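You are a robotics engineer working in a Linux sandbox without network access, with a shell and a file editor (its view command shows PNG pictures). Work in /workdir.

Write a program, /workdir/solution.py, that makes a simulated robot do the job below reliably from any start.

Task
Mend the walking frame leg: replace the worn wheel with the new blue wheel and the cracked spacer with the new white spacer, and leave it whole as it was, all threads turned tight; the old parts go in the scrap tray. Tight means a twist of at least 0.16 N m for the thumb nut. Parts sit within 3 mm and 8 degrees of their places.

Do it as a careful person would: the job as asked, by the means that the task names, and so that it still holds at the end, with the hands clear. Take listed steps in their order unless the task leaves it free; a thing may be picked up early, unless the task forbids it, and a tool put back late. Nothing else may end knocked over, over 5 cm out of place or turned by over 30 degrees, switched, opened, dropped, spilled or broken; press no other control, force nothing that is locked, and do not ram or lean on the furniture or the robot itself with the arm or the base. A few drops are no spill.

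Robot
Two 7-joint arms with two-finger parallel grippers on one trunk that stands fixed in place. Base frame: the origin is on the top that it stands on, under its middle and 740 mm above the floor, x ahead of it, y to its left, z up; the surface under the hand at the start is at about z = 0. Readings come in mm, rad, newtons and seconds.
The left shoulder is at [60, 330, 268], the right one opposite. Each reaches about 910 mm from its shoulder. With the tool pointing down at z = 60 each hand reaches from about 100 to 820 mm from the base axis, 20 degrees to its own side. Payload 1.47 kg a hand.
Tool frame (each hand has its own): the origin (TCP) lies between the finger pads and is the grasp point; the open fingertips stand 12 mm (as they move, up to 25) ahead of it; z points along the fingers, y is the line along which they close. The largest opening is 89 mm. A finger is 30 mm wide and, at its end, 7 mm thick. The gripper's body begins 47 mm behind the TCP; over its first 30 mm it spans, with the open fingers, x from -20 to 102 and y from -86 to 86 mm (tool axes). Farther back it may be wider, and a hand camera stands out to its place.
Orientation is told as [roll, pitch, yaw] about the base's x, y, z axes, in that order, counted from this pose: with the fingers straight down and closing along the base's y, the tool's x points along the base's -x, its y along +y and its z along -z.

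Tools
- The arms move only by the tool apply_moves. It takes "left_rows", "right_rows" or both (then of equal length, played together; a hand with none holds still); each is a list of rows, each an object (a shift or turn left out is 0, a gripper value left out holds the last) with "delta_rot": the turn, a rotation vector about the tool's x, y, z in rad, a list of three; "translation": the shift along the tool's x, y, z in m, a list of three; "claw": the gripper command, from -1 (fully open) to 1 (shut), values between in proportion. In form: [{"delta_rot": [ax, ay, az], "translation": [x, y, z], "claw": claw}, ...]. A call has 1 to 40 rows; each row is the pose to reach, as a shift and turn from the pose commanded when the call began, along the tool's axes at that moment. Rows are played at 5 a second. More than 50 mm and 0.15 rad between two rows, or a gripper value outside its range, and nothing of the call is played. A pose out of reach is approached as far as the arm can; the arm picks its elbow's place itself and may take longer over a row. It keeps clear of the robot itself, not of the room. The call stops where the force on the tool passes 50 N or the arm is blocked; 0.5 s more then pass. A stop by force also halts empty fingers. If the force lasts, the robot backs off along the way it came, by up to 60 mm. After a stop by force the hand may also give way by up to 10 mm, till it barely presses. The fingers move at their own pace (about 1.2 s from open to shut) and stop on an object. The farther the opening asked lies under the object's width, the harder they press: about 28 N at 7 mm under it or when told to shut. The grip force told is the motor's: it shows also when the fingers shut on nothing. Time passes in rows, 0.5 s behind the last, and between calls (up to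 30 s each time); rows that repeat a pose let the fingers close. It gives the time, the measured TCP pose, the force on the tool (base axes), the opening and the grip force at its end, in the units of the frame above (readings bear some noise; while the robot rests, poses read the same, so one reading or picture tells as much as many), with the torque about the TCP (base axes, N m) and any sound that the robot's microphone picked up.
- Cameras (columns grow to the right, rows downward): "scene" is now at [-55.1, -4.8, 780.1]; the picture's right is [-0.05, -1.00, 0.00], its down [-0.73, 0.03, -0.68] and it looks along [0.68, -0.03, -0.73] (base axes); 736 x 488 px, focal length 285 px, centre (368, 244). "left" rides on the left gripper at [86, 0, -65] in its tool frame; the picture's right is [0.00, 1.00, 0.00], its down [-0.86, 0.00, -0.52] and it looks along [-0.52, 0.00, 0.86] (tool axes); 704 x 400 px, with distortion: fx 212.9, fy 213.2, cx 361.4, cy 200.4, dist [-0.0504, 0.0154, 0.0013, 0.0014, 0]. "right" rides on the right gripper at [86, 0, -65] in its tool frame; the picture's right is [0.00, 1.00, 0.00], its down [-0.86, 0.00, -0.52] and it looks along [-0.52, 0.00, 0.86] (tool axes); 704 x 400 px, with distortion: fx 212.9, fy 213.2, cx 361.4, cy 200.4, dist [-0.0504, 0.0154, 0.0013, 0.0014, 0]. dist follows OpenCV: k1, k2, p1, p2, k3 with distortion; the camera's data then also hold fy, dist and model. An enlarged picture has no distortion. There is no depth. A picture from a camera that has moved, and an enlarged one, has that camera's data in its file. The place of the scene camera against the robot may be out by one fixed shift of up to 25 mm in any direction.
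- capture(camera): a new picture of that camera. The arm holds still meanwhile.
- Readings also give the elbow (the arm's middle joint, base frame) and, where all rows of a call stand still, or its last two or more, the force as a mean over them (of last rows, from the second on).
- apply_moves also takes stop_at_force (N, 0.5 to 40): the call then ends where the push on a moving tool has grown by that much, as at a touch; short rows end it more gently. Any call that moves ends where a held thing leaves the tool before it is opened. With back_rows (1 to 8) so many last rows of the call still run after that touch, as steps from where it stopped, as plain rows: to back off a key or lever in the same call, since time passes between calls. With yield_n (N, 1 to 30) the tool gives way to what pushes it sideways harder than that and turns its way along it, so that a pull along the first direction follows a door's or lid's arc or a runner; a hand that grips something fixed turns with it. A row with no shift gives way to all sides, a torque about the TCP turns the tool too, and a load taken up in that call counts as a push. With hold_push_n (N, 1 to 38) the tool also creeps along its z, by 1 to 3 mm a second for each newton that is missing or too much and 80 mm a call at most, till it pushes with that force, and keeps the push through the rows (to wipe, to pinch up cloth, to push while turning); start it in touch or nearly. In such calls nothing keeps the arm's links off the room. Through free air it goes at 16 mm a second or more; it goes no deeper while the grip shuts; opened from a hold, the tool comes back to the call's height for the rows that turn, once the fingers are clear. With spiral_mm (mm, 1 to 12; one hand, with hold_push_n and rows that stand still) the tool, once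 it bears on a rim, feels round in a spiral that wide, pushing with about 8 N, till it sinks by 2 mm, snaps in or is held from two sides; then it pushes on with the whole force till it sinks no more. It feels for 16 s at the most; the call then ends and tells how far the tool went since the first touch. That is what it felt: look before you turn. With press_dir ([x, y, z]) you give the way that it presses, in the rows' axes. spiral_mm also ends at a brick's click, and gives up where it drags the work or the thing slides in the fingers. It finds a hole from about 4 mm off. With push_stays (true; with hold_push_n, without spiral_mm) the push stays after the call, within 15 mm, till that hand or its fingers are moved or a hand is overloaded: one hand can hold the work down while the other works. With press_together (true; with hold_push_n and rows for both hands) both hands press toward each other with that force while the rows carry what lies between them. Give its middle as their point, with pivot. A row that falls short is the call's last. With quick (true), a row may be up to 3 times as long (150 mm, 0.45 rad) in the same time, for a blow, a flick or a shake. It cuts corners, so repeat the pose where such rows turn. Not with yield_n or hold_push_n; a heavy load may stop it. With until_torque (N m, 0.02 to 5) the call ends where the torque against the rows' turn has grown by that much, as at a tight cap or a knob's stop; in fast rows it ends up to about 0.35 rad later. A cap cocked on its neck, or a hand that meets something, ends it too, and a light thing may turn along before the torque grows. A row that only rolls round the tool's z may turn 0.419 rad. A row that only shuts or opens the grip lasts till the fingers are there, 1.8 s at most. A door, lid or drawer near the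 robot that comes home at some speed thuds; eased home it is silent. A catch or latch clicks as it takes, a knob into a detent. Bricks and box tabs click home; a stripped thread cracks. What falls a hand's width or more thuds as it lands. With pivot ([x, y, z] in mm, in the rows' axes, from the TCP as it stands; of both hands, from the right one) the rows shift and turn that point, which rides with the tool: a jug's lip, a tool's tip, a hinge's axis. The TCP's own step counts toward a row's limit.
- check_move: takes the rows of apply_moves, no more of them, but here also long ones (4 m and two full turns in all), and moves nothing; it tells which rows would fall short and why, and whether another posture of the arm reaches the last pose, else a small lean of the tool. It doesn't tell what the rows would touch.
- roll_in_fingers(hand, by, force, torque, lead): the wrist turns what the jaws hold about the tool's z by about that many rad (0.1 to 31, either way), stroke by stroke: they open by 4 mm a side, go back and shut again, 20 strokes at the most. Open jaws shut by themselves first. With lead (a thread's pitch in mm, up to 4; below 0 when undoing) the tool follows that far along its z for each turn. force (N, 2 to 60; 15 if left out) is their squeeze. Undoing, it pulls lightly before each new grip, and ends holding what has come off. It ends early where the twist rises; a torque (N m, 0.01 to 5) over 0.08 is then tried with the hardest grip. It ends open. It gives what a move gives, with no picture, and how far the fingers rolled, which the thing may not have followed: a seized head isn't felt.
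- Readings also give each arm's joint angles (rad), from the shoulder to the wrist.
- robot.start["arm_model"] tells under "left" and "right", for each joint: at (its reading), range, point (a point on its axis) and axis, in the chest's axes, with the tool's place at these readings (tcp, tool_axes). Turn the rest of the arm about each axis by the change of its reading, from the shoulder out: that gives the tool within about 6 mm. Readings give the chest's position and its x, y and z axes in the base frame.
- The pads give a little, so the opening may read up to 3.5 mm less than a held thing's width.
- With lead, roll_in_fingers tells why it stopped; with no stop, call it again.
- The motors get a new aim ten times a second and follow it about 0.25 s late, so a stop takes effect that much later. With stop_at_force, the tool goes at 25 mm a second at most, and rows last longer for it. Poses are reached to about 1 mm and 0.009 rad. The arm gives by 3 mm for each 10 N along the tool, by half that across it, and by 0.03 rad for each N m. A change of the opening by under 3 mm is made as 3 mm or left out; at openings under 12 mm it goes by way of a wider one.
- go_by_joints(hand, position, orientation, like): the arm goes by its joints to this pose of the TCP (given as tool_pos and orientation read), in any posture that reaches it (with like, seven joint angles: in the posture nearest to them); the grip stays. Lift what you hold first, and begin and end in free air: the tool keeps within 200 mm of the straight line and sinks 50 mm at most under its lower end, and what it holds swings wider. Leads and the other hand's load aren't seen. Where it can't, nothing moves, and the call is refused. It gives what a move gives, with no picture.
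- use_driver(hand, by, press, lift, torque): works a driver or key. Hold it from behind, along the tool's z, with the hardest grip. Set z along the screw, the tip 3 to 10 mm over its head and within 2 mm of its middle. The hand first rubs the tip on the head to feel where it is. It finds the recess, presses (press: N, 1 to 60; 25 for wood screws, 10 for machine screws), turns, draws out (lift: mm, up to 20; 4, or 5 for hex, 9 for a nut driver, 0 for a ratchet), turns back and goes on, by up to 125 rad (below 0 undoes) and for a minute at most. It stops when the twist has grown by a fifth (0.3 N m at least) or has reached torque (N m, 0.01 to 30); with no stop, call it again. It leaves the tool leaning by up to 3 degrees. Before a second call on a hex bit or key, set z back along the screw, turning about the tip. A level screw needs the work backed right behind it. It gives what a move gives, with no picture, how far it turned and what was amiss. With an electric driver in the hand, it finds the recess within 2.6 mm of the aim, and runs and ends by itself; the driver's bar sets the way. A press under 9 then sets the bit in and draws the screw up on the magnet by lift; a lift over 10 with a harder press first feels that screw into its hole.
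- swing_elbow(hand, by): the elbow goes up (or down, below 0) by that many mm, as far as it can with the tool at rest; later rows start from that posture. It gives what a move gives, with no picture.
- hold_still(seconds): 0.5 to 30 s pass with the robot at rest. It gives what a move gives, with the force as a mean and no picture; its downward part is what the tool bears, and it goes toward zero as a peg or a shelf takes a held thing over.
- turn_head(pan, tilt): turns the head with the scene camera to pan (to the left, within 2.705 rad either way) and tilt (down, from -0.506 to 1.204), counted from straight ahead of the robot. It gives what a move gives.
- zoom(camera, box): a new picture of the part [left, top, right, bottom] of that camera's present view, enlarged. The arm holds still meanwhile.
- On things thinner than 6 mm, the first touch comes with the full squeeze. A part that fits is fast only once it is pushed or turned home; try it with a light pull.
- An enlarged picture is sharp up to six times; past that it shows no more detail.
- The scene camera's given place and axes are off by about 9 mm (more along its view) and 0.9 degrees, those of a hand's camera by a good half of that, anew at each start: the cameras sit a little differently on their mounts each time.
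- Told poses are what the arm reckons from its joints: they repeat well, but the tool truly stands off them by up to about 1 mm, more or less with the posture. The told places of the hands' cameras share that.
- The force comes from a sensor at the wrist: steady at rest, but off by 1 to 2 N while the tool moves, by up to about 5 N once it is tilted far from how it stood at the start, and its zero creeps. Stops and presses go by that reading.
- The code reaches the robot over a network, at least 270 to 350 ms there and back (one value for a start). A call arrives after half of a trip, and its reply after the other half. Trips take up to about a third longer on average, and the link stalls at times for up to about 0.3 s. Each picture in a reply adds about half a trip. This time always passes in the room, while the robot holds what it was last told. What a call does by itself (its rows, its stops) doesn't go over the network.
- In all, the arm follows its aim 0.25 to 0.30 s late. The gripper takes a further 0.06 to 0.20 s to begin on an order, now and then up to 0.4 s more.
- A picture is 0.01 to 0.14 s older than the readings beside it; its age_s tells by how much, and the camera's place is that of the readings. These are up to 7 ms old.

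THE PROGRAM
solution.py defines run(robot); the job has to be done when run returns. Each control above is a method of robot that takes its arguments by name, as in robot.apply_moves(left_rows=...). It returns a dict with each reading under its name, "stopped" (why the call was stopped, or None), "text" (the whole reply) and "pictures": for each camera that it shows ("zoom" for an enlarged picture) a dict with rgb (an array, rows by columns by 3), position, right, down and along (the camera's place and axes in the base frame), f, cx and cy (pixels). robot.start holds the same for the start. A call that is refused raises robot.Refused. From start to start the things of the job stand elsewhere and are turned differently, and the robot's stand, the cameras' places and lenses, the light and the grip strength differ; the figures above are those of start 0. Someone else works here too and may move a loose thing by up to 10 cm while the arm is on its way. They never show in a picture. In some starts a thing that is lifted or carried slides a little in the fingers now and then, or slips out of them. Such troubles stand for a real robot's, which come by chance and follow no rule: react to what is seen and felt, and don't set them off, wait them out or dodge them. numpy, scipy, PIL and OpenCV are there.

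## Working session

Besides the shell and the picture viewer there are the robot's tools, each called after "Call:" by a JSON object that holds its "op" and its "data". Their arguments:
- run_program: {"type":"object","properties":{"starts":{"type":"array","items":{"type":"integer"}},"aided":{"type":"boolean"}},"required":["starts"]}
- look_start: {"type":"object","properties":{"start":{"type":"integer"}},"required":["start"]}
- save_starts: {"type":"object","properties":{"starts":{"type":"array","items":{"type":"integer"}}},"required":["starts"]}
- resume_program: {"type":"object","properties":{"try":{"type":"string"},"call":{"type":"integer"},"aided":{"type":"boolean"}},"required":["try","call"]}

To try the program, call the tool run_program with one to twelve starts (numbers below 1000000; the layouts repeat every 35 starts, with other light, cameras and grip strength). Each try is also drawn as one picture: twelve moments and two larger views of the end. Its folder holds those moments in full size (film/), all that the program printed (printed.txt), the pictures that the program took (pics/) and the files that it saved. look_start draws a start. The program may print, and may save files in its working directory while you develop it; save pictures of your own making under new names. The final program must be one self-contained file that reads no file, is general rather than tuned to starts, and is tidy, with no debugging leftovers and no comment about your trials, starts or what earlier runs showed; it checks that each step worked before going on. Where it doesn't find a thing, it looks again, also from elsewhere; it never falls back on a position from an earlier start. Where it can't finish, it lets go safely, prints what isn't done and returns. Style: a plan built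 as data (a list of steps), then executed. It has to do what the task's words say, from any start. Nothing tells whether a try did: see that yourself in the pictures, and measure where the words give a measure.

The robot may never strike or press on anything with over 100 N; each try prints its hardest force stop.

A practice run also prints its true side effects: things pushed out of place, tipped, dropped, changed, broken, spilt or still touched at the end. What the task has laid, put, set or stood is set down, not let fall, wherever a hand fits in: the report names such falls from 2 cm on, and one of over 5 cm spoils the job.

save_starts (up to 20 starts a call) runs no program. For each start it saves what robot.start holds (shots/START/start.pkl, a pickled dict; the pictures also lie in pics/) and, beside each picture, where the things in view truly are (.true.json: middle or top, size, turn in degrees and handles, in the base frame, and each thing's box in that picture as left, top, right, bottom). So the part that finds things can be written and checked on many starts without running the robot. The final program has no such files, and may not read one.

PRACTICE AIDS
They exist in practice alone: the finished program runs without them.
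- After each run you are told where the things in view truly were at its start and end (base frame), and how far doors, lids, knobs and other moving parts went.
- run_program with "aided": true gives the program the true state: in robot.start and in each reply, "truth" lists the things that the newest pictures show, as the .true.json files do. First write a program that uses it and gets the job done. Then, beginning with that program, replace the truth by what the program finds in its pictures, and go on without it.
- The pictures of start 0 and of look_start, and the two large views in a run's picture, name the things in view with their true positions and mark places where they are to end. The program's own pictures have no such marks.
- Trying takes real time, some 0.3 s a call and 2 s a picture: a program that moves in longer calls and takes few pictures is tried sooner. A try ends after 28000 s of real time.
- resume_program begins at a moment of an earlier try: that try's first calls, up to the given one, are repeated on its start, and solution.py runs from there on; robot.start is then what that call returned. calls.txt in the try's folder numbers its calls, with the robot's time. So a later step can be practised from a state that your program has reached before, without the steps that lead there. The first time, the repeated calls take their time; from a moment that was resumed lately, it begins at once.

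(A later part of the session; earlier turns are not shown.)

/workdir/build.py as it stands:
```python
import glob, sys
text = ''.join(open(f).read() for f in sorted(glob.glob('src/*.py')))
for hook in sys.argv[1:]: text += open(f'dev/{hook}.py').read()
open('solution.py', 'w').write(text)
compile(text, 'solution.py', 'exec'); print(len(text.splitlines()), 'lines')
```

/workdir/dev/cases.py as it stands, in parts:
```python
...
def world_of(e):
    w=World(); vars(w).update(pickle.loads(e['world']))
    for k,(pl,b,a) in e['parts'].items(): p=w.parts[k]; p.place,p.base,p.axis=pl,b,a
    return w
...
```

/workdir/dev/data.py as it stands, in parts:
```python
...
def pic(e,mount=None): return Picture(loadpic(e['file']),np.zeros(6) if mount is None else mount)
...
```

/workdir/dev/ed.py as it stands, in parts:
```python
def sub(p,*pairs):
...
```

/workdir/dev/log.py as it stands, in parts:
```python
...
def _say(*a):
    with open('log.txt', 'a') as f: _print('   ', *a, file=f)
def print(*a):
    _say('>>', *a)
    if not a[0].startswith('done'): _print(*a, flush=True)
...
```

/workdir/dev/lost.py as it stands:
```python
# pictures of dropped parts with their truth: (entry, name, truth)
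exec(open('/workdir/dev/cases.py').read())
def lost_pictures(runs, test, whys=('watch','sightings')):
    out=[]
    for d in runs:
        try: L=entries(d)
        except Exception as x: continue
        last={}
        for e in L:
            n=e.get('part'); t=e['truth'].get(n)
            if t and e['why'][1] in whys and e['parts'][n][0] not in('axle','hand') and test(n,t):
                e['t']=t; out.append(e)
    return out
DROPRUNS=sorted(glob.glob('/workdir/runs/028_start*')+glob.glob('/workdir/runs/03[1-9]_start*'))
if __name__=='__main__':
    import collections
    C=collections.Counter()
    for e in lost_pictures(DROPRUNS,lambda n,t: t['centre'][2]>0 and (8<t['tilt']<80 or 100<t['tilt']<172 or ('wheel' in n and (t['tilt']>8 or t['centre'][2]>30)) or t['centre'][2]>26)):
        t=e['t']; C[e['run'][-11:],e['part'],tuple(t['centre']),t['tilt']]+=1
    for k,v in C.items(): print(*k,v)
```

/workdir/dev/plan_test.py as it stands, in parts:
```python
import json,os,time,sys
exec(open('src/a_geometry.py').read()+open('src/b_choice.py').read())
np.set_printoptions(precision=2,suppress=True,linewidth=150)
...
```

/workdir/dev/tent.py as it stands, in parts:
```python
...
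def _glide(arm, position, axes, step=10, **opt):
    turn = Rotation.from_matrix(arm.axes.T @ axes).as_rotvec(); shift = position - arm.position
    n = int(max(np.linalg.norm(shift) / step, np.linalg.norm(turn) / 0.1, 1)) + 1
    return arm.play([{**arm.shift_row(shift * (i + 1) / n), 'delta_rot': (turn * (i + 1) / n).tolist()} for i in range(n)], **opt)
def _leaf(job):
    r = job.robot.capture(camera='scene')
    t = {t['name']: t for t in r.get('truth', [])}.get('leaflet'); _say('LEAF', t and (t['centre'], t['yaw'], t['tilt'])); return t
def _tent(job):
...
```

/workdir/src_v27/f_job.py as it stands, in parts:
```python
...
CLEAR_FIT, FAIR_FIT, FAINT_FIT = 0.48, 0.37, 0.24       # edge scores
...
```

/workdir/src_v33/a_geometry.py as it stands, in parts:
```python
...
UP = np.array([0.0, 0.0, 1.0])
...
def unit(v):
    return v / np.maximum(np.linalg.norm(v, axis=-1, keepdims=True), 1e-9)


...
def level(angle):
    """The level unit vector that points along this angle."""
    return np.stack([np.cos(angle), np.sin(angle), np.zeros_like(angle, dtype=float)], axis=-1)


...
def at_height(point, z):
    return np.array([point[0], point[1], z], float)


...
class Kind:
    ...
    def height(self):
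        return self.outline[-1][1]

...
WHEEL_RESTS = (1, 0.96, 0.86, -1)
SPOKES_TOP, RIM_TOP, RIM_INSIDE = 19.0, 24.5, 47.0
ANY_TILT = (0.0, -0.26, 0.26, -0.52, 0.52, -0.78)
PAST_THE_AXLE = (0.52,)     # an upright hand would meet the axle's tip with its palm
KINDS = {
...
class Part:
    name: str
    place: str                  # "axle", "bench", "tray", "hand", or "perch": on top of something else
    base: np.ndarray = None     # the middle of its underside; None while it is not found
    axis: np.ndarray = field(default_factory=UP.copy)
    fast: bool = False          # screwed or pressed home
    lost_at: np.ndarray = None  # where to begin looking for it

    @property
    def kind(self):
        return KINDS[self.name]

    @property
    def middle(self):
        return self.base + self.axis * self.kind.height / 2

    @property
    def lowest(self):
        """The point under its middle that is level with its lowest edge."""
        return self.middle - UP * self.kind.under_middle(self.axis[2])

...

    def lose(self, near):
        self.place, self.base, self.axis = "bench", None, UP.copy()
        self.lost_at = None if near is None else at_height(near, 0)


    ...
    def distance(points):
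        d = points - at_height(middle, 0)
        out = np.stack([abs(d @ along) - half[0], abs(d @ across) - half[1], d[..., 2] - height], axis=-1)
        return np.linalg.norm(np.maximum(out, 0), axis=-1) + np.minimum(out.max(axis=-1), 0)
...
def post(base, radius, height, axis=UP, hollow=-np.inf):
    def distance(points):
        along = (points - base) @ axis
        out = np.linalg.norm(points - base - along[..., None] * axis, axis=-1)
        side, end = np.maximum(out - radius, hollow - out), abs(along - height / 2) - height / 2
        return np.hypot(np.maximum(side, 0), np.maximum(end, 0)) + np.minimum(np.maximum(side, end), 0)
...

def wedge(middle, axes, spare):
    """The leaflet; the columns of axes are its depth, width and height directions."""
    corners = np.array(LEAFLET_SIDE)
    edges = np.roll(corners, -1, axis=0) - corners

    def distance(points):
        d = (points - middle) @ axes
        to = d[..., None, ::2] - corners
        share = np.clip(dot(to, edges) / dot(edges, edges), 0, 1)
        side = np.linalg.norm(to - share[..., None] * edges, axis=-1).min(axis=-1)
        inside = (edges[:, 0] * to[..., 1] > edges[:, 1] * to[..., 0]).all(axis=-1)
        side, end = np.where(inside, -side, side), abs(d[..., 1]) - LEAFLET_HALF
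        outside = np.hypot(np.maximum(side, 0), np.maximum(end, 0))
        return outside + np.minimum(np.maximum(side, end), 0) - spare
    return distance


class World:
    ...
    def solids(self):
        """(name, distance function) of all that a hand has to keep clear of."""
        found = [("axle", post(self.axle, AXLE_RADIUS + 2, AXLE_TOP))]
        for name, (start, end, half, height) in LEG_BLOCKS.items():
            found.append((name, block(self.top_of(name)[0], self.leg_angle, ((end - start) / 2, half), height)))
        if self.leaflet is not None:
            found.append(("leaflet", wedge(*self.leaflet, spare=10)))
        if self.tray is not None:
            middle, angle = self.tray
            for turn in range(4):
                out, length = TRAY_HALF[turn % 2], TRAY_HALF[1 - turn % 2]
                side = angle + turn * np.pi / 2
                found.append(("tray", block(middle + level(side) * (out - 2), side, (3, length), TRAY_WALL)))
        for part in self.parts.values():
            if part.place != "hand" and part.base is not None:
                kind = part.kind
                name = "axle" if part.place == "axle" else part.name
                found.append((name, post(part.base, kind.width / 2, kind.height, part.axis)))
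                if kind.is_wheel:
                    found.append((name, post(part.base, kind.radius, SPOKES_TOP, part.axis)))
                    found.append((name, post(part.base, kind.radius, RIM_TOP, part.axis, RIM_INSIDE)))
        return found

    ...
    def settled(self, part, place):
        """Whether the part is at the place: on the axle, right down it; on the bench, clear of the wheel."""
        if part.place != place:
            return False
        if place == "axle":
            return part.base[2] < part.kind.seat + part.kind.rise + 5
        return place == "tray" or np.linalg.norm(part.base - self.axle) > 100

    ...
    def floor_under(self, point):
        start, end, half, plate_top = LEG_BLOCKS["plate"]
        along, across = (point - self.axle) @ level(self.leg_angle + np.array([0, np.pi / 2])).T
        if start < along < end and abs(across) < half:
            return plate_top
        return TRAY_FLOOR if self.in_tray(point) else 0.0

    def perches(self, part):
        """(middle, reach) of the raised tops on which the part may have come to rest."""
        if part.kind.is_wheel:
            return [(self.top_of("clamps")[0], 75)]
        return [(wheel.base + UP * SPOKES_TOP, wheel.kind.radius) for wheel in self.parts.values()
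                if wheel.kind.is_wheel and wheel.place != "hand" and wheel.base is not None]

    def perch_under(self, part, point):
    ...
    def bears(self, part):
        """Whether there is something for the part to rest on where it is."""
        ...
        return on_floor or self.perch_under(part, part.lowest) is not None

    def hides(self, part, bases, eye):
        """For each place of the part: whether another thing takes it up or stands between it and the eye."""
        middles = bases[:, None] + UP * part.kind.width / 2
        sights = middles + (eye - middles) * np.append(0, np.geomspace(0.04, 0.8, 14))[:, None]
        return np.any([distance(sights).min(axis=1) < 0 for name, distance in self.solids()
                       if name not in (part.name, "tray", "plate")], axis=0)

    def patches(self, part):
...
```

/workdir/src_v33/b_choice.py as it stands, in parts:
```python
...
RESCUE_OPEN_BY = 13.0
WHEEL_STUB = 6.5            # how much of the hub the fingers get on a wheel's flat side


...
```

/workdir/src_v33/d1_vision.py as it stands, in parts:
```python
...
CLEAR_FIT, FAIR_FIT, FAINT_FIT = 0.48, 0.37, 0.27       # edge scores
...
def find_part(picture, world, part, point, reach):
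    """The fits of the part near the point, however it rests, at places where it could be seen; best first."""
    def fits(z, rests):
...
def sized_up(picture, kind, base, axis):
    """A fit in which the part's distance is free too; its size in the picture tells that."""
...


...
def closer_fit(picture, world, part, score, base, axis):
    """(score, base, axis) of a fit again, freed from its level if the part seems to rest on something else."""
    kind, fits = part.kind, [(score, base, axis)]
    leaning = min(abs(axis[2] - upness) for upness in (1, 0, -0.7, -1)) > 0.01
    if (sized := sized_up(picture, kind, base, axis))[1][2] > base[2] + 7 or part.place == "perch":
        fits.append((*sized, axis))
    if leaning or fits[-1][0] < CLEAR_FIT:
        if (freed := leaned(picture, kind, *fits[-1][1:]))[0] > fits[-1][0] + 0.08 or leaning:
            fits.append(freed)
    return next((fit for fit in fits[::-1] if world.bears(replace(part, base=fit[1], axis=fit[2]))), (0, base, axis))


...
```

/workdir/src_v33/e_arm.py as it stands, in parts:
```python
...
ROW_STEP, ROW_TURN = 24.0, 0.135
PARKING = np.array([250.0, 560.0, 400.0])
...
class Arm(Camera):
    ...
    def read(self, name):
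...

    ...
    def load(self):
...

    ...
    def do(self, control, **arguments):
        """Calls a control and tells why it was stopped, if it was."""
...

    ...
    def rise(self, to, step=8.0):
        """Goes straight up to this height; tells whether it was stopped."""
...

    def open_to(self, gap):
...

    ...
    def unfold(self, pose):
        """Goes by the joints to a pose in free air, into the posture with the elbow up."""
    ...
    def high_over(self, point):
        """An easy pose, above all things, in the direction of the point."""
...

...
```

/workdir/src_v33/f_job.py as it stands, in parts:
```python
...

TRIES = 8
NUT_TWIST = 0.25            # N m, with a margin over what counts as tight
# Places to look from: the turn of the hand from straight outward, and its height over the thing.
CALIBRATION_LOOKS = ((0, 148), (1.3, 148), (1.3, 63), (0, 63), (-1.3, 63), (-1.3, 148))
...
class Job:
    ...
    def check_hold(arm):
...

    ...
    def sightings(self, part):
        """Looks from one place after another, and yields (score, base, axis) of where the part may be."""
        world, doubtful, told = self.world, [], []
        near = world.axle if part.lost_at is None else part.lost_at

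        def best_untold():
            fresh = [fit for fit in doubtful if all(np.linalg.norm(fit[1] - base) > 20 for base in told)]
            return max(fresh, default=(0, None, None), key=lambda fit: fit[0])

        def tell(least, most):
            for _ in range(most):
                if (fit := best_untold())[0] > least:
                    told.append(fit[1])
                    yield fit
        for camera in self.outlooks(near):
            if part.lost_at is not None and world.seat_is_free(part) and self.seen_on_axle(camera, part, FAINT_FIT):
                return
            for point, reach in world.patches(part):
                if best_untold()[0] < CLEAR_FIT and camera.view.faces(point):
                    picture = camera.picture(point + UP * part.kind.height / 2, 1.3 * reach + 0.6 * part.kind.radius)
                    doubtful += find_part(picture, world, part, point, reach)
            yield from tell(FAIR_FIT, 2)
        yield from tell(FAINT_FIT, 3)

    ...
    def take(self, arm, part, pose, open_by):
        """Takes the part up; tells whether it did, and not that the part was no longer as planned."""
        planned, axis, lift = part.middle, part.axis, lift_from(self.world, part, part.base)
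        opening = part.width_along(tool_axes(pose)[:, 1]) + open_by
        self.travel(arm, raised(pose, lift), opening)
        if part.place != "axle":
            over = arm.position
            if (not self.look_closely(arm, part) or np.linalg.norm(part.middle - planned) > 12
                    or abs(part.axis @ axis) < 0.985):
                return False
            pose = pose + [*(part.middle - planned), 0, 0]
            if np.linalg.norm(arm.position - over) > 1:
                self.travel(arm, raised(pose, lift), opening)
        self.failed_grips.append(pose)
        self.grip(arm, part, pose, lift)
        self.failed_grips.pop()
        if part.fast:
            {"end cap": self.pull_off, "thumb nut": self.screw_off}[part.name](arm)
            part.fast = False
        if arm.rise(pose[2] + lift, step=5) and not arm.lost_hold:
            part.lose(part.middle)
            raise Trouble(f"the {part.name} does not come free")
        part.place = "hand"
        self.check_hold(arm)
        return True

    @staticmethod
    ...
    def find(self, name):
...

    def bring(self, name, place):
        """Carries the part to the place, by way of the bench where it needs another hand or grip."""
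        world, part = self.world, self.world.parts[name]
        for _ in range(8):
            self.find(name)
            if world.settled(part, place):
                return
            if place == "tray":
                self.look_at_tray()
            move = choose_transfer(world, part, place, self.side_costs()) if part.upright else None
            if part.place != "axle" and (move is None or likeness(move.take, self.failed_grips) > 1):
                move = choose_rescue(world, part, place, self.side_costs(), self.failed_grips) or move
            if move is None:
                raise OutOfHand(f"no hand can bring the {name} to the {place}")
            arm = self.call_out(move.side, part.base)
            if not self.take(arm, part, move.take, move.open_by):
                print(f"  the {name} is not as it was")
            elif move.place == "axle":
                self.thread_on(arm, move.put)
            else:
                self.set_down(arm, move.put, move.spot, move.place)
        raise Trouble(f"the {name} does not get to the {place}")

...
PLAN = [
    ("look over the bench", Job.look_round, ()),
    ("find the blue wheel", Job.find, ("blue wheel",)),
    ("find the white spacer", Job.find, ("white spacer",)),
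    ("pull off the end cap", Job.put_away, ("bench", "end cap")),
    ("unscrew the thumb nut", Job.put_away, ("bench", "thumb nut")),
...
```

View /workdir/m.png

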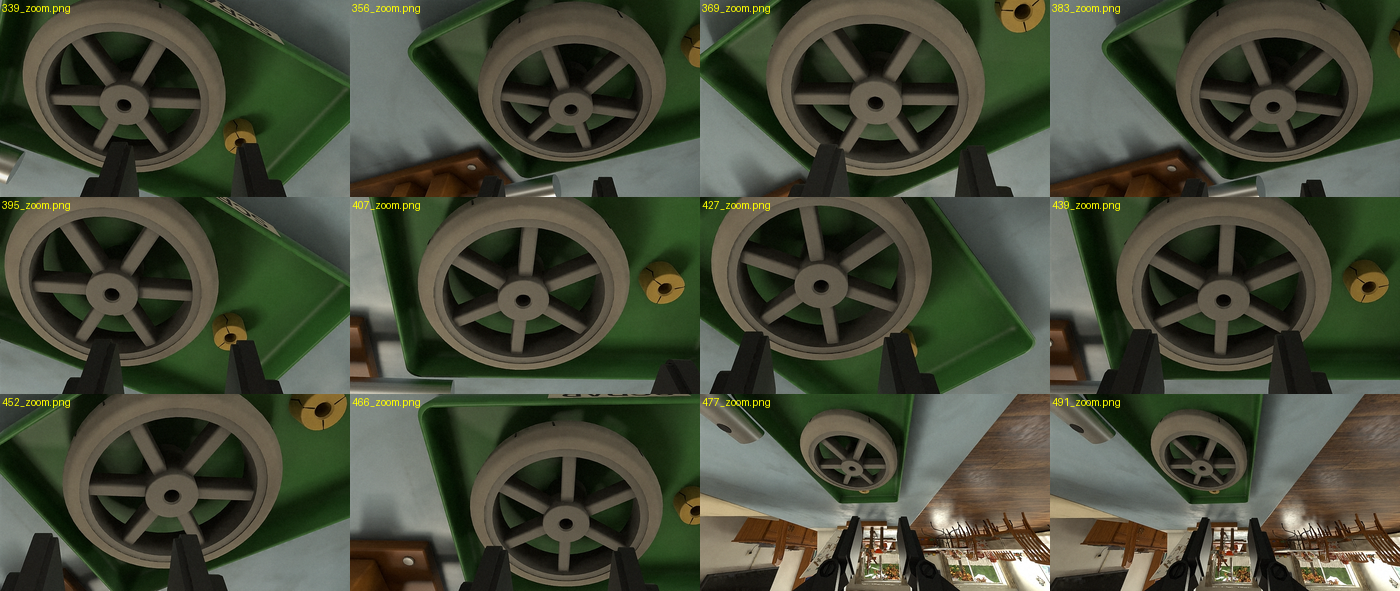

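```bash
cd /workdir && cat dev/log.py dev/vlog.py | cut -c1-220; sed -n 1,40p dev/eval5.py | cut -c1-220
```

```text
# ======== dev hooks: logging
import pickle, time as _time
np.set_printoptions(precision=2, suppress=True, linewidth=200)
LOG = []
STATE = {}
_print = print
def _say(*a):
    with open('log.txt', 'a') as f: _print('   ', *a, file=f)
def print(*a):
    _say('>>', *a)
    if not a[0].startswith('done'): _print(*a, flush=True)
_do = Arm.do
_KNOWN = ('time', 'left_', 'right_', 'chest', 'head pan', 'left joints allow', 'right joints allow', 'truth')
def _logged_do(self, control, **arguments):
    import sys
    stopped = _do(self, control, **arguments)
    STATE['n'] = STATE.get('n', 0) + 1
    f = sys._getframe(1); names = []
    while f and len(names) < 3:
        if f.f_code.co_name not in ('play', 'follow'): names.append(f.f_code.co_name)
        f = f.f_back
    extra = [l[:110] for l in self.reply['text'].split('\n') if not l.startswith(_KNOWN)]
    q = self.read('joint angles')
    _say(f"#{STATE['n']} t{self.reply['time']:.0f} {self.side[0]} {'<'.join(names[:2])}", self.pose, 'F', self.read('ft_force'), 'Mz', self.read('moment')[2], 'gap', self.gap, 'q237', q[[1, 2, 6]], 'el', int(np.linalg.no
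    return stopped
Arm.do = _logged_do
class _Robot:
    def __init__(s, robot):
        s.r = robot; s.Refused = robot.Refused; s.start = dict(robot.start)
        if 'left' not in (s.start.get('pictures') or {}) or 'scene' not in s.start['pictures']:
            s.start['pictures'] = {c: robot.capture(camera=c)['pictures'][c] for c in ('left', 'right', 'scene')}
    def __getattr__(s, name):
        fn = getattr(s.r, name)
        if name == 'turn_head': STATE['n'] = STATE.get('n', 0) + 1
        if name not in ('zoom', 'capture'): return fn
        def call(**kw):
            import sys
            r = fn(**kw); STATE['n'] = STATE.get('n', 0) + 1
            data = next(iter(r['pictures'].values()))
            data['truth'] = {t['name']: t for t in r.get('truth', [])}
            f = sys._getframe(1); names = []
            while f and len(names) < 4: names.append(f.f_code.co_name); f = f.f_back
            job = STATE['job']; arm = job.arms.get(kw['camera'])
            e = dict(n=STATE['n'], cam=kw['camera'], why=names, truth=data['truth'], parts={k: (p.place, p.base, p.axis) for k, p in job.world.parts.items()})
            fl = sys._getframe(2).f_locals
            if 'part' in fl: e['part'] = fl['part'].name
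            elif 'hold' in fl: e['part'] = fl['hold'].part.name
            if arm: e.update(position=arm.position, axes=arm.axes, gap=arm.gap, mount=arm.mount, hold=arm.hold and (arm.hold.part.name, arm.hold.offset, arm.hold.axis))
            data['n'] = STATE['n']
            e['world'] = pickle.dumps({k: v for k, v in vars(job.world).items() if k not in ('parts', 'bare_spots')}); e['head'] = job.head.mount
            LOG.append(e); pickle.dump(LOG, open('log.pkl', 'wb'))
            return r
        return call
_init = Job.__init__
def _logged_init(self, robot):
    STATE['job'] = self; _init(self, robot)
Job.__init__ = _logged_init
_run = run
def run(robot):
    t0 = _time.time()
    try: _run(_Robot(robot))
    except SystemExit: pass
    print('real s', round(_time.time() - t0))


# ======== dev hooks: vision logging
def _tr(picture, name):
    t = picture.data.get('truth', {}).get(name)
    return t and ('true', t['centre'], 'tilt', t['tilt'])
def _wrap(name, show):
    fn = globals()[name]
    def w(*a, **k):
        r = fn(*a, **k); _say('   ', name, *show(r, *a)); return r
    globals()[name] = w
_mv = lambda r: r and f'{r.side} {r.take} -> {r.put} {r.place} cost {r.cost:.0f}'
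_nm = lambda kind: next(n for n, k in KINDS.items() if k is kind)
_wrap('find_part', lambda r, p, w, part, pt, reach: ('#%s' % p.data.get('n'), part.name, pt.round(), reach, [(round(float(s), 2), (b + a * part.kind.height / 2).round(1).tolist(), round(float(a[2]))) for s, b, a in sorte
_wrap('find_on_axle', lambda r, p, kind, axle: ('#%s' % p.data.get('n'), _nm(kind), round(r[0], 2), r[1], _tr(p, _nm(kind))))
_wrap('find_held', lambda r, p, arm: ('#%s' % p.data.get('n'), arm.hold.part.name, round(r[0], 2), r[1], 'was', arm.hold.offset, _tr(p, arm.hold.part.name)))
_wrap('solve_mount', lambda r, s, part: (part.name, len(s), r[0][:3], np.degrees(r[0][3:]), r[1], round(r[2], 1), _tr(s[0][0], part.name)))
_wrap('find_tray', lambda r, p: (r and (r[0], np.degrees(r[1])), p.data.get('truth', {}).get('scrap tray')))
_wrap('choose_transfer', lambda r, w, part, *a: (part.name, _mv(r)))
_wrap('choose_rescue', lambda r, w, part, *a: (part.name, part.middle, part.axis, _mv(r)))
exec(open('/workdir/dev/lost.py').read().split("if __name__")[0])
import time,collections
# odd poses: search from far pictures, then a closer fit from near ones
E=lost_pictures(DROPRUNS,lambda n,t: t['centre'][2]>0 and (8<t['tilt']<80 or ('wheel' in n and (t['tilt']>8 or t['centre'][2]>30)) or t['centre'][2]>26))
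G=collections.defaultdict(list)
for e in E:
    c=np.array(e['t']['centre']); p=pic(e,e.get('mount',e['head']))
    if p.shows(c,KINDS[e['part']].radius*p.scale_at(c)) and p.scale_at(c)>1.5: G[e['run'][-11:],e['part'],tuple((c/30).round())].append((np.linalg.norm(p.eye-c),e))
for k,es in G.items():
    es.sort(key=lambda x:x[0]); print(k[:2],es[0][1]['t']['centre'],es[0][1]['t']['tilt'],len(es))
    for d,e in [es[i] for i in sorted({0,len(es)//4,len(es)//2,len(es)*3//4})]:
        w=world_of(e); part=w.parts[e['part']]; c=np.array(e['t']['centre']); p=pic(e,e.get('mount',e['head'])); part.lose(c); t0=time.time()
        pts=[(pt,r) for pt,r in w.perches(part) if np.linalg.norm((pt-c)[:2])<r*1.2 and abs(pt[2]-c[2])<25] or [(at_height(c,0),60)]
        fits=find_part(p,w,part,*pts[0])
        if not fits: print('    d',round(d),'none'); continue
        s,b,a=fits[0]; part.base,part.axis=b,a; part.place='perch' if part.lowest[2]>9 else 'bench'; m0=part.middle-c
        s2,b2,a2=closer_fit(p,w,part,s,b,a); part.base,part.axis=b2,a2
        print('    d',round(d),round(s,2),m0.round(),round(np.degrees(np.arccos(a[2]))),'->',round(s2,2),(part.middle-c).round(),round(np.degrees(np.arccos(a2[2]))),'%.0fs'%(time.time()-t0))
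```

```bash
cd /workdir && python3 - <<'E'
import sys; sys.path.insert(0,'dev')
from ed import sub
sub('src/a_geometry.py',
('''SPOKES_TOP, RIM_TOP, RIM_INSIDE = 19.0, 24.5, 47.0
''','''SPOKES_TOP, RIM_TOP, RIM_INSIDE = 19.0, 24.5, 47.0
WHEEL_STUB = 6.5            # how far the hub stands out on a wheel's flat side
'''),
('''    lost_at: np.ndarray = None  # where to begin looking for it
''','''    lost_at: np.ndarray = None  # where to begin looking for it
    tried_at: list = field(default_factory=list)    # where hands have gone for it since it was last held
'''),
('''    def lose(self, near):
        self.place, self.base, self.axis = "bench", None, UP.copy()
        self.lost_at = None if near is None else at_height(near, 0)
''','''    def tries_near(self, point):
        return sum(np.linalg.norm((point - other)[:2]) < 25 for other in self.tried_at)

    def lose(self, near):
        self.place, self.base, self.axis = "bench", None, UP.copy()
        if self.lost_at is None and near is not None:
            self.lost_at = at_height(near, 0)
'''),
('''def wedge(middle, axes, spare):
    """The leaflet; the columns of axes are its depth, width and height directions."""
''','''def wedge(middle, axes):
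    """The leaflet, with room to spare where it could be tipped; the axes are its depth, width and height."""
'''),
('''        return outside + np.minimum(np.maximum(side, end), 0) - spare
''','''        return outside + np.minimum(np.maximum(side, end), 0) - np.interp(points[..., 2], (20, 70), (-8, 10))
'''),
('wedge(*self.leaflet, spare=10)','wedge(*self.leaflet)'),
('''        return [(wheel.base + UP * SPOKES_TOP, wheel.kind.radius) for wheel in self.parts.values()
                if wheel.kind.is_wheel and wheel.place != "hand" and wheel.base is not None]
''','''        return [(wheel.base + wheel.axis * (WHEEL_STUB if wheel.overturned else SPOKES_TOP), wheel.kind.radius)
                for wheel in self.parts.values()
                if wheel.kind.is_wheel and wheel.place != "hand" and wheel.base is not None]
'''),
('''        return np.any([distance(sights).min(axis=1) < 0 for name, distance in self.solids()
                       if name not in (part.name, "tray", "plate")], axis=0)
''','''        hubs = [] if part.kind.is_wheel else [post(at_height(top, 0), 18, top[2] + 30) for top, _ in self.perches(part)]
        return np.any([distance(sights).min(axis=1) < 0 for name, distance in self.solids()
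                       if name not in (part.name, "tray", "plate")] + [hub(bases) < 0 for hub in hubs], axis=0)
'''))
sub('src/b_choice.py',('''WHEEL_STUB = 6.5            # how much of the hub the fingers get on a wheel's flat side
''',''))
sub('src/d1_vision.py',
('''    return next((fit for fit in fits[::-1] if world.bears(replace(part, base=fit[1], axis=fit[2]))), (0, base, axis))
''','''    least = max(sized[0], fits[-1][0]) - 0.12
    return next((fit for fit in fits[::-1] if fit[0] > least and world.bears(replace(part, base=fit[1], axis=fit[2]))),
                (0, base, axis))
'''))
sub('src/f_job.py',
('''TRIES = 8
''','''TRIES = 8
PATIENCE = 3                # fruitless tries at one place before the part is looked for elsewhere
'''),
('''                    doubtful += find_part(picture, world, part, point, reach)
''','''                    doubtful += [(score if part.tries_near(base) < PATIENCE else min(score, FAINT_FIT + 0.01), base, axis)
                                 for score, base, axis in find_part(picture, world, part, point, reach)]
'''),
('yield from tell(FAINT_FIT, 3)','yield from tell(FAINT_FIT, 4)'),
('''        part.place = "hand"
        self.check_hold(arm)
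        return True
''','''        part.place, part.lost_at, part.tried_at = "hand", None, []
        self.check_hold(arm)
        return True
'''),
('''            self.find(name)
            if world.settled(part, place):
                return
            if place == "tray":
''','''            if part.base is not None and part.tries_near(part.middle) % (PATIENCE + 1) == PATIENCE:
                part.lose(part.middle)
            self.find(name)
            if world.settled(part, place):
                return
            if part.place != "axle":
                part.tried_at.append(part.middle)
            if place == "tray":
'''))
E
cat dev/lost.py | cut -c1-200 | head -30; awk 'length>120' src/*.py
```

```text
# pictures of dropped parts with their truth: (entry, name, truth)
exec(open('/workdir/dev/cases.py').read())
def lost_pictures(runs, test, whys=('watch','sightings')):
    out=[]
    for d in runs:
        try: L=entries(d)
        except Exception as x: continue
        last={}
        for e in L:
            n=e.get('part'); t=e['truth'].get(n)
            if t and e['why'][1] in whys and e['parts'][n][0] not in('axle','hand') and test(n,t):
                e['t']=t; out.append(e)
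    return out
DROPRUNS=sorted(glob.glob('/workdir/runs/028_start*')+glob.glob('/workdir/runs/03[1-9]_start*'))
if __name__=='__main__':
    import collections
    C=collections.Counter()
    for e in lost_pictures(DROPRUNS,lambda n,t: t['centre'][2]>0 and (8<t['tilt']<80 or 100<t['tilt']<172 or ('wheel' in n and (t['tilt']>8 or t['centre'][2]>30)) or t['centre'][2]>26)):
        t=e['t']; C[e['run'][-11:],e['part'],tuple(t['centre']),t['tilt']]+=1
    for k,v in C.items(): print(*k,v)
                    doubtful += [(score if part.tries_near(base) < PATIENCE else min(score, FAINT_FIT + 0.01), base, axis)
```

```bash
cd /workdir && python3 - <<'E'
import sys; sys.path.insert(0,'dev')
from ed import sub
sub('src/f_job.py',
('''                    doubtful += [(score if part.tries_near(base) < PATIENCE else min(score, FAINT_FIT + 0.01), base, axis)
                                 for score, base, axis in find_part(picture, world, part, point, reach)]
''','''                    for score, base, axis in find_part(picture, world, part, point, reach):
                        most = 1 if part.tries_near(base) < PATIENCE else FAINT_FIT + 0.01
                        doubtful.append((min(score, most), base, axis))
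'''))
E
cat dev/cases.py | cut -c1-200 | head -20
cat > dev/reg.py <<'E'
# closer_fit on logged close looks: how often is a true part turned down?
exec(open('/workdir/dev/lost.py').read().split("if __name__")[0])
import sys,time
E=lost_pictures(sorted(glob.glob('/workdir/runs/%s_start*'%sys.argv[1])),lambda n,t: t['centre'][2]>0,('watch',))
E=[e for e in E if e['parts'][e['part']][1] is not None][::int(sys.argv[2])]
bad=0; D=[]
for e in E:
    w=world_of(e); part=w.parts[e['part']]; c=np.array(e['t']['centre']); p=pic(e,e['mount'])
    if np.linalg.norm(part.middle-c)>15: continue
    floor=part.lowest[2] if part.place=='perch' else w.floor_under(part.middle)
    fits=find_part(p,w,part,at_height(part.middle,floor),20)
    if not fits: print('none',e['run'][-11:],e['n'],e['part'],c); continue
    s,b,a=closer_fit(p,w,part,*fits[0]); D.append(sized_up(p,part.kind,*fits[0][1:])[0]-fits[0][0])
    err=b+a*part.kind.height/2-c
    if s<=FAIR_FIT or np.linalg.norm(err)>5: print(e['run'][-11:],e['n'],e['part'],c,e['t']['tilt'],round(fits[0][0],2),round(s,2),round(D[-1],2),err.round(1))
print(len(D),np.percentile(D,[50,90,99,100]))
E
timeout 560 python3 dev/reg.py 032 2
```

```text
exec(open('/workdir/dev/data.py').read())
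def world_of(e):
    w=World(); vars(w).update(pickle.loads(e['world']))
    for k,(pl,b,a) in e['parts'].items(): p=w.parts[k]; p.place,p.base,p.axis=pl,b,a
    return w
def drop_cases():
    out=[]
    for d in sorted(glob.glob('/workdir/runs/026_start*')):
        for e in entries(d):
            if e['why'][1]=='_drop':
                lost=[n for n,(pl,b,a) in e['parts'].items() if pl=='bench']
                name=[n for n in ('white spacer','end cap','thumb nut','steel collar') if e['parts'][n][0]=='bench'][-1]
                t=e['truth'].get(name)
                if t and t['centre'][2]>0: out.append((e,name,t))
    return out
90 [0.   0.02 0.09 0.12]
```

```bash
cd /workdir && sed -i 's/fits\[-1\]\[0\]) - 0.12/fits[-1][0]) - 0.15/' src/d1_vision.py; cat dev/tent.py | cut -c1-200; ls runs/029_start15 runs/030_start15 runs/029_start6; ls shots | tr '\n' ' '
```

```text
# ======== dev hook: lift the fallen leaflet by its ridge
def _glide(arm, position, axes, step=10, **opt):
    turn = Rotation.from_matrix(arm.axes.T @ axes).as_rotvec(); shift = position - arm.position
    n = int(max(np.linalg.norm(shift) / step, np.linalg.norm(turn) / 0.1, 1)) + 1
    return arm.play([{**arm.shift_row(shift * (i + 1) / n), 'delta_rot': (turn * (i + 1) / n).tolist()} for i in range(n)], **opt)
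def _leaf(job):
    r = job.robot.capture(camera='scene')
    t = {t['name']: t for t in r.get('truth', [])}.get('leaflet'); _say('LEAF', t and (t['centre'], t['yaw'], t['tilt'])); return t
def _tent(job):
    t = {t['name']: t for t in job.robot.start['truth']}['leaflet']
    for arm in job.arms.values():
        arm.rise(PARKING[2] + 20, step=ROW_STEP); arm.unfold(arm.parking)
    job.robot.turn_head(pan=0.0, tilt=0.95); _leaf(job)
    yaw, tilt = np.radians(t['yaw']), np.radians(t['tilt']); u0 = level(yaw - np.pi / 2)
    h, u = UP * np.cos(tilt) - u0 * np.sin(tilt), u0 * np.cos(tilt) + UP * np.sin(tilt)
    ridge = np.array(t['centre']) + 96.5 * u - 132.5 * h; d = -0.5 * u + 0.866 * h
    w = level(yaw) * np.sign(level(yaw)[0]); a = 0.6
    arm = job.arms['left' if d[1] < 0 else 'right']
    z = np.cos(a) * w + np.sin(a) * d; x = np.cos(a) * d - np.sin(a) * w
    axes = np.stack([x, np.cross(z, x), z], axis=1); grip = ridge + 85 * d - 195 * w
    arm.unfold(arm.high_over(grip)); arm.open_to(50)
    euler = Rotation.from_matrix(axes @ FINGERS_DOWN).as_euler('xyz')
    arm.do('go_by_joints', hand=arm.side, position=(grip - 55 * w + UP * 180).tolist(), orientation=euler.tolist(), like=arm.read('joint angles').tolist()); _say(arm.read('joint angles')); _leaf(job)
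    _glide(arm, grip - 55 * w, axes, 10, stop_at_force=4); job.robot.capture(camera=arm.side)
    _glide(arm, grip, axes, 5, stop_at_force=3); job.robot.capture(camera=arm.side); _say(arm.read('joint angles'))
    arm.do('hold_still', seconds=1)
    arm.open_to(0); arm.do('hold_still', seconds=1); _leaf(job); job.robot.capture(camera=arm.side)
    home = arm.position
    for up in (10, 40, 170):
        _glide(arm, home + UP * up, axes, 5); arm.do('hold_still', seconds=1); _say('moment', arm.read('moment')); _leaf(job)
    arm.do('hold_still', seconds=10); _leaf(job); job.robot.capture(camera=arm.side)
    _glide(arm, home, axes, 5, stop_at_force=6); arm.open_to(50); _glide(arm, grip - 55 * w, axes, 10); _leaf(job)
PLAN[:] = [('tent', _tent, ())]
TRIES = 1
runs/029_start15:
calls.txt
film
film.png
log.pkl
log.txt
pics
printed.txt
solution.py

runs/029_start6:
calls.txt
film
film.png
log.pkl
log.txt
pics
printed.txt
solution.py

runs/030_start15:
calls.txt
film
film.png
log.pkl
log.txt
pics
printed.txt
solution.py
0 1 10 11 12 13 14 15 16 17 18 19 2 20 21 22 23 24 25 26 27 29 3 30 31 32 33 34 35 36 37 38 39 4 40 41 42 43 44 45 5 50 6 63 7 76 79 8 85 9 
```

View /workdir/runs/030_start15/film.png

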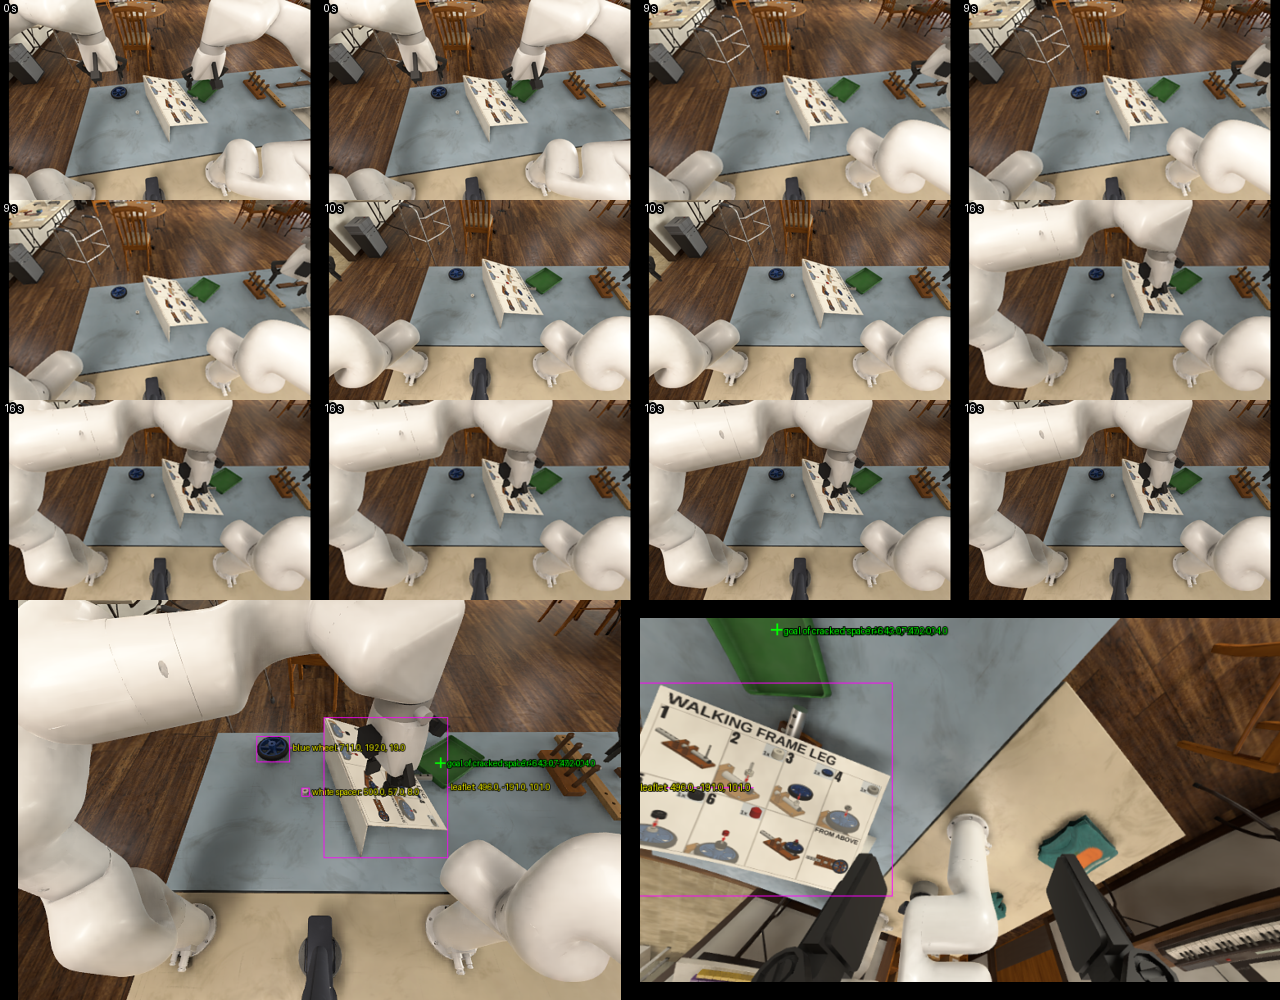

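```bash
cd /workdir && python3 - <<'E'
exec(open('/workdir/dev/data.py').read())
for s in (6,15,9,41,76,50,85,44,79):
    for f in glob.glob(f'shots/{s}/**/*scene.true.json',recursive=True):
        T=json.load(open(f)); T=T if isinstance(T,list) else T.get('things',T)
        print(s,[{k:v for k,v in t.items() if k not in('box',)} for t in T if t['name']=='leaflet'], [(t['name'],t.get('centre',t.get('top'))) for t in T if t['name']!='leaflet'] if s<20 else '')
E
grep -E "LEAF|moment|hold_still|_tent" runs/029_start15/log.txt | cut -c1-170 | head -24; cat runs/030_start15/printed.txt | cut -c1-400
```

```text
6 [{'name': 'leaflet', 'centre': [414.0, 13.0, 123.0], 'size': [420.0, 193.0, 265.0], 'yaw': 22.0, 'tilt': 99, 'foot_top_z': [-39.0, 284.0]}] [('blue wheel', [482.0, 254.0, 19.0]), ('scrap tray', [708.0, -286.0, 4.0])]
15 [{'name': 'leaflet', 'centre': [496.0, -191.0, 101.0], 'size': [420.0, 193.0, 265.0], 'yaw': -166.0, 'tilt': 88, 'foot_top_z': [0.0, 202.0]}] [('white spacer', [500.0, 57.0, 8.0]), ('blue wheel', [711.0, 192.0, 19.0]), ('scrap tray', [643.0, -472.0, 4.0])]
9 [] [('white spacer', [801.0, 188.0, 8.0]), ('blue wheel', [625.0, 322.0, 19.0]), ('steel collar', [590.0, 90.0, 111.0]), ('thumb nut', [590.0, 90.0, 124.0]), ('end cap', [590.0, 90.0, 144.0]), ('worn wheel', [590.0, 90.0, 87.0]), ('cracked spacer', [590.0, 90.0, 60.0]), ('scrap tray', [759.0, -141.0, 4.0])]
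41 [{'name': 'leaflet', 'centre': [414.0, 13.0, 123.0], 'size': [420.0, 193.0, 265.0], 'yaw': 22.0, 'tilt': 99, 'foot_top_z': [-39.0, 284.0]}] 
76 [{'name': 'leaflet', 'centre': [414.0, 13.0, 123.0], 'size': [420.0, 193.0, 265.0], 'yaw': 22.0, 'tilt': 99, 'foot_top_z': [-39.0, 284.0]}] 
50 [{'name': 'leaflet', 'centre': [496.0, -191.0, 101.0], 'size': [420.0, 193.0, 265.0], 'yaw': -166.0, 'tilt': 88, 'foot_top_z': [0.0, 202.0]}] 
85 [{'name': 'leaflet', 'centre': [496.0, -191.0, 101.0], 'size': [420.0, 193.0, 265.0], 'yaw': -166.0, 'tilt': 88, 'foot_top_z': [0.0, 202.0]}] 
44 [] 
79 [] 
    #1 t4 l unfold<_tent [249.9  560.3  399.5    0.88   0.  ] F [-0.2  0.2  0. ] Mz 0.0 gap 88.8 q237 [-0.56 -0.03  0.02] el 5
    #2 t5 r rise<_tent [ 309.5  -240.    420.6     3.14   -0.  ] F [0.1 0.3 0.1] Mz 0.0 gap 88.8 q237 [-0.74 -0.38 -2.44] el 123
    #3 t9 r unfold<_tent [ 249.7  -559.6   399.7    -0.88   -0.  ] F [0.1 0.  0.5] Mz 0.0 gap 88.8 q237 [-0.57 -0.02  0.02] el 5
    LEAF None
    #6 t14 l unfold<_tent [412.9   -9.8  369.4   -0.77  -0.  ] F [-0.1  0.2  0.1] Mz 0.0 gap 88.8 q237 [0.05 0.13 0.  ] el 1
    #7 t16 l open_to<_tent [412.9  -10.5  370.3   -0.77   0.  ] F [0. 0. 0.] Mz 0.0 gap 88.8 q237 [0.06 0.13 0.01] el 2
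    #8 t20 l _glide<_tent [451.8  -12.3  268.7    0.24  -0.  ] F [-0.1 -0.4  0.1] Mz 0.01 gap 88.8 q237 [-0.12  0.06  0.46] el 78
    #10 t26 l _glide<_tent [466.6  -75.8  167.4    0.24  -0.  ] F [ 0.2 -0.2  0.4] Mz -0.03 gap 88.8 q237 [0.19 0.14 0.37] el 64
    #12 t28 l _tent<attempt [466.6  -75.4  167.4    0.24   0.  ] F [ 0.1 -0.2  0.3] Mz -0.03 gap 88.8 q237 [0.19 0.14 0.37] el 63
    #13 t30 l open_to<_tent [466.6  -75.2  168.1    0.24  -0.  ] F [-0.3 -1.9  2.7] Mz -0.01 gap 60.1 q237 [0.19 0.14 0.36] el 64
    #14 t32 l _tent<attempt [466.6  -75.1  168.1    0.24  -0.  ] F [-0.4 -1.8  2.7] Mz -0.01 gap 60.1 q237 [0.19 0.14 0.36] el 64
    LEAF ([495.0, -191.0, 101.0], -166.0, 88)
    #17 t36 l _glide<_tent [466.6  -74.2  177.     0.24  -0.01] F [-1.2  2.2 -1.4] Mz 0.1 gap 54.8 q237 [0.17 0.13 0.41] el 64
    #18 t37 l _tent<attempt [466.6  -74.2  177.     0.24  -0.01] F [-1.3  2.1 -1.5] Mz 0.12 gap 54.8 q237 [0.17 0.13 0.41] el 64
    moment [0.09 0.05 0.12]
    LEAF ([497.0, -191.0, 103.0], -166.0, 89)
    #20 t40 l _glide<_tent [466.8  -75.3  208.4    0.25   0.01] F [-1.9  3.2 -1.2] Mz 0.12 gap 41.2 q237 [0.12 0.12 0.47] el 74
    #21 t42 l _tent<attempt [466.8  -75.3  208.4    0.25   0.01] F [-1.4  2.4 -1.6] Mz 0.13 gap 41.2 q237 [0.12 0.12 0.47] el 74
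    moment [0.24 0.11 0.13]
    LEAF ([499.0, -195.0, 114.0], -165.0, 94)
    #23 t46 l _glide<_tent [466.9  -75.9  268.1    0.24  -0.  ] F [-0.2 -0.2  0.4] Mz 0.02 gap 0.0 q237 [0.04 0.1  0.58] el 89 stopped in row 12 (left hand): the held thi
    #24 t48 l _tent<attempt [467.   -75.9  267.7    0.24  -0.  ] F [-0.1 -0.4  0. ] Mz 0.02 gap 0.0 q237 [0.04 0.1  0.58] el 89
    moment [ 0.02 -0.03  0.02]
    LEAF ([501.0, -191.0, 101.0], -163.0, 88)
  it found no way there; nothing moved
not done: tent
real s 16
```

```bash
cd /workdir
python3 - <<'E'
s=open('/workdir/dev/tent.py').read()
head=s[:s.index('def _tent(job):')]
open('/workdir/dev/tent.py','w').write(head+'''def _tent(job):
    t = {t['name']: t for t in job.robot.start['truth']}['leaflet']
    for arm in job.arms.values():
        arm.rise(PARKING[2] + 20, step=ROW_STEP); arm.unfold(arm.parking)
    job.robot.turn_head(pan=0.0, tilt=0.95); _leaf(job)
    yaw, tilt = np.radians(t['yaw']), np.radians(t['tilt']); pitch = 0.232 if t['tilt'] > 95 else 0
    w = level(yaw) * np.sign(level(yaw)[0]) * np.cos(pitch) + UP * np.sin(pitch)
    side = -level(yaw - np.pi / 2); top = unit(UP - w * w[2])
    s = np.cos(tilt) / top[2]; c = np.sqrt(1 - s * s)
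    h, u = side * c + top * s, top * c - side * s
    ridge = np.array(t['centre']) + 96.5 * u - 132.5 * h; d = -0.5 * u + 0.866 * h
    arm = job.arms['left' if d[1] < 0 else 'right']
    z = unit(d - u); axes = np.stack([w, np.cross(z, w), z], axis=1); grip = ridge + 34 * z
    _say('ridge', ridge, 'z', z)
    arm.unfold(arm.high_over(grip)); arm.open_to(89)
    _glide(arm, grip - 110 * z, axes, 15, stop_at_force=4); job.robot.capture(camera=arm.side)
    _glide(arm, grip, axes, 5, stop_at_force=3); job.robot.capture(camera=arm.side); _say(arm.read('joint angles'))
    arm.do('hold_still', seconds=1)
    arm.open_to(0); arm.do('hold_still', seconds=1); _leaf(job); job.robot.capture(camera=arm.side)
    home = arm.position
    for up in (10, 40, 170):
        _glide(arm, home + UP * up, axes, 5); arm.do('hold_still', seconds=1); _say('moment', arm.read('moment')); _leaf(job)
    arm.do('hold_still', seconds=10); _leaf(job); job.robot.capture(camera=arm.side)
    _glide(arm, home, axes, 5, stop_at_force=6); arm.open_to(89); _glide(arm, grip - 110 * z, axes, 10); _leaf(job)
PLAN[:] = [('tent', _tent, ())]
TRIES = 1
''')
E
python3 build.py log tent && python3 -c "import solution"
```

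```text
1948 lines
```

Call:
{"op": "run_program", "data": {"starts": [15,6], "aided": true}}

```text
start 15: the program ran to its end; ended at 71 s after 32 calls; force stops 0; side effects: none; picture: runs/034_start15/film.png
truly, at the start (base frame, mm): white spacer middle [500.0, 57.0, 8.0], turned -21.0 degrees; blue wheel middle [711.0, 192.0, 19.0], turned 85.0 degrees; scrap tray top [643.0, -472.0, 4.0], turned 126.0 degrees; leaflet middle [496.0, -191.0, 101.0], turned -166.0 degrees
truly, at the end (base frame, mm): white spacer middle [500.0, 57.0, 8.0], turned -21.0 degrees; blue wheel middle [711.0, 192.0, 19.0], turned 85.0 degrees; worn wheel middle [540.0, -111.0, 87.0], turned 96.0 degrees; scrap tray top [643.0, -472.0, 4.0], turned 126.0 degrees; leaflet middle [501.0, -193.0, 101.0], turned -163.0 degrees
real s 110

start 6: the program ran to its end; ended at 69 s after 31 calls; force stops 0; side effects: none; picture: runs/034_start6/film.png
truly, at the start (base frame, mm): blue wheel middle [482.0, 254.0, 19.0], turned 139.0 degrees; scrap tray top [708.0, -286.0, 4.0], turned 89.0 degrees; leaflet middle [414.0, 13.0, 123.0], turned 22.0 degrees
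truly, at the end (base frame, mm): blue wheel middle [482.0, 254.0, 19.0], turned 139.0 degrees; worn wheel middle [540.0, -10.0, 87.0], turned 86.0 degrees; scrap tray top [708.0, -286.0, 4.0], turned 89.0 degrees; leaflet middle [425.0, -11.0, 121.0], turned 22.0 degrees; scrap tray middle [708.0, -286.0, 13.0], turned 89.0 degrees
real s 107
```

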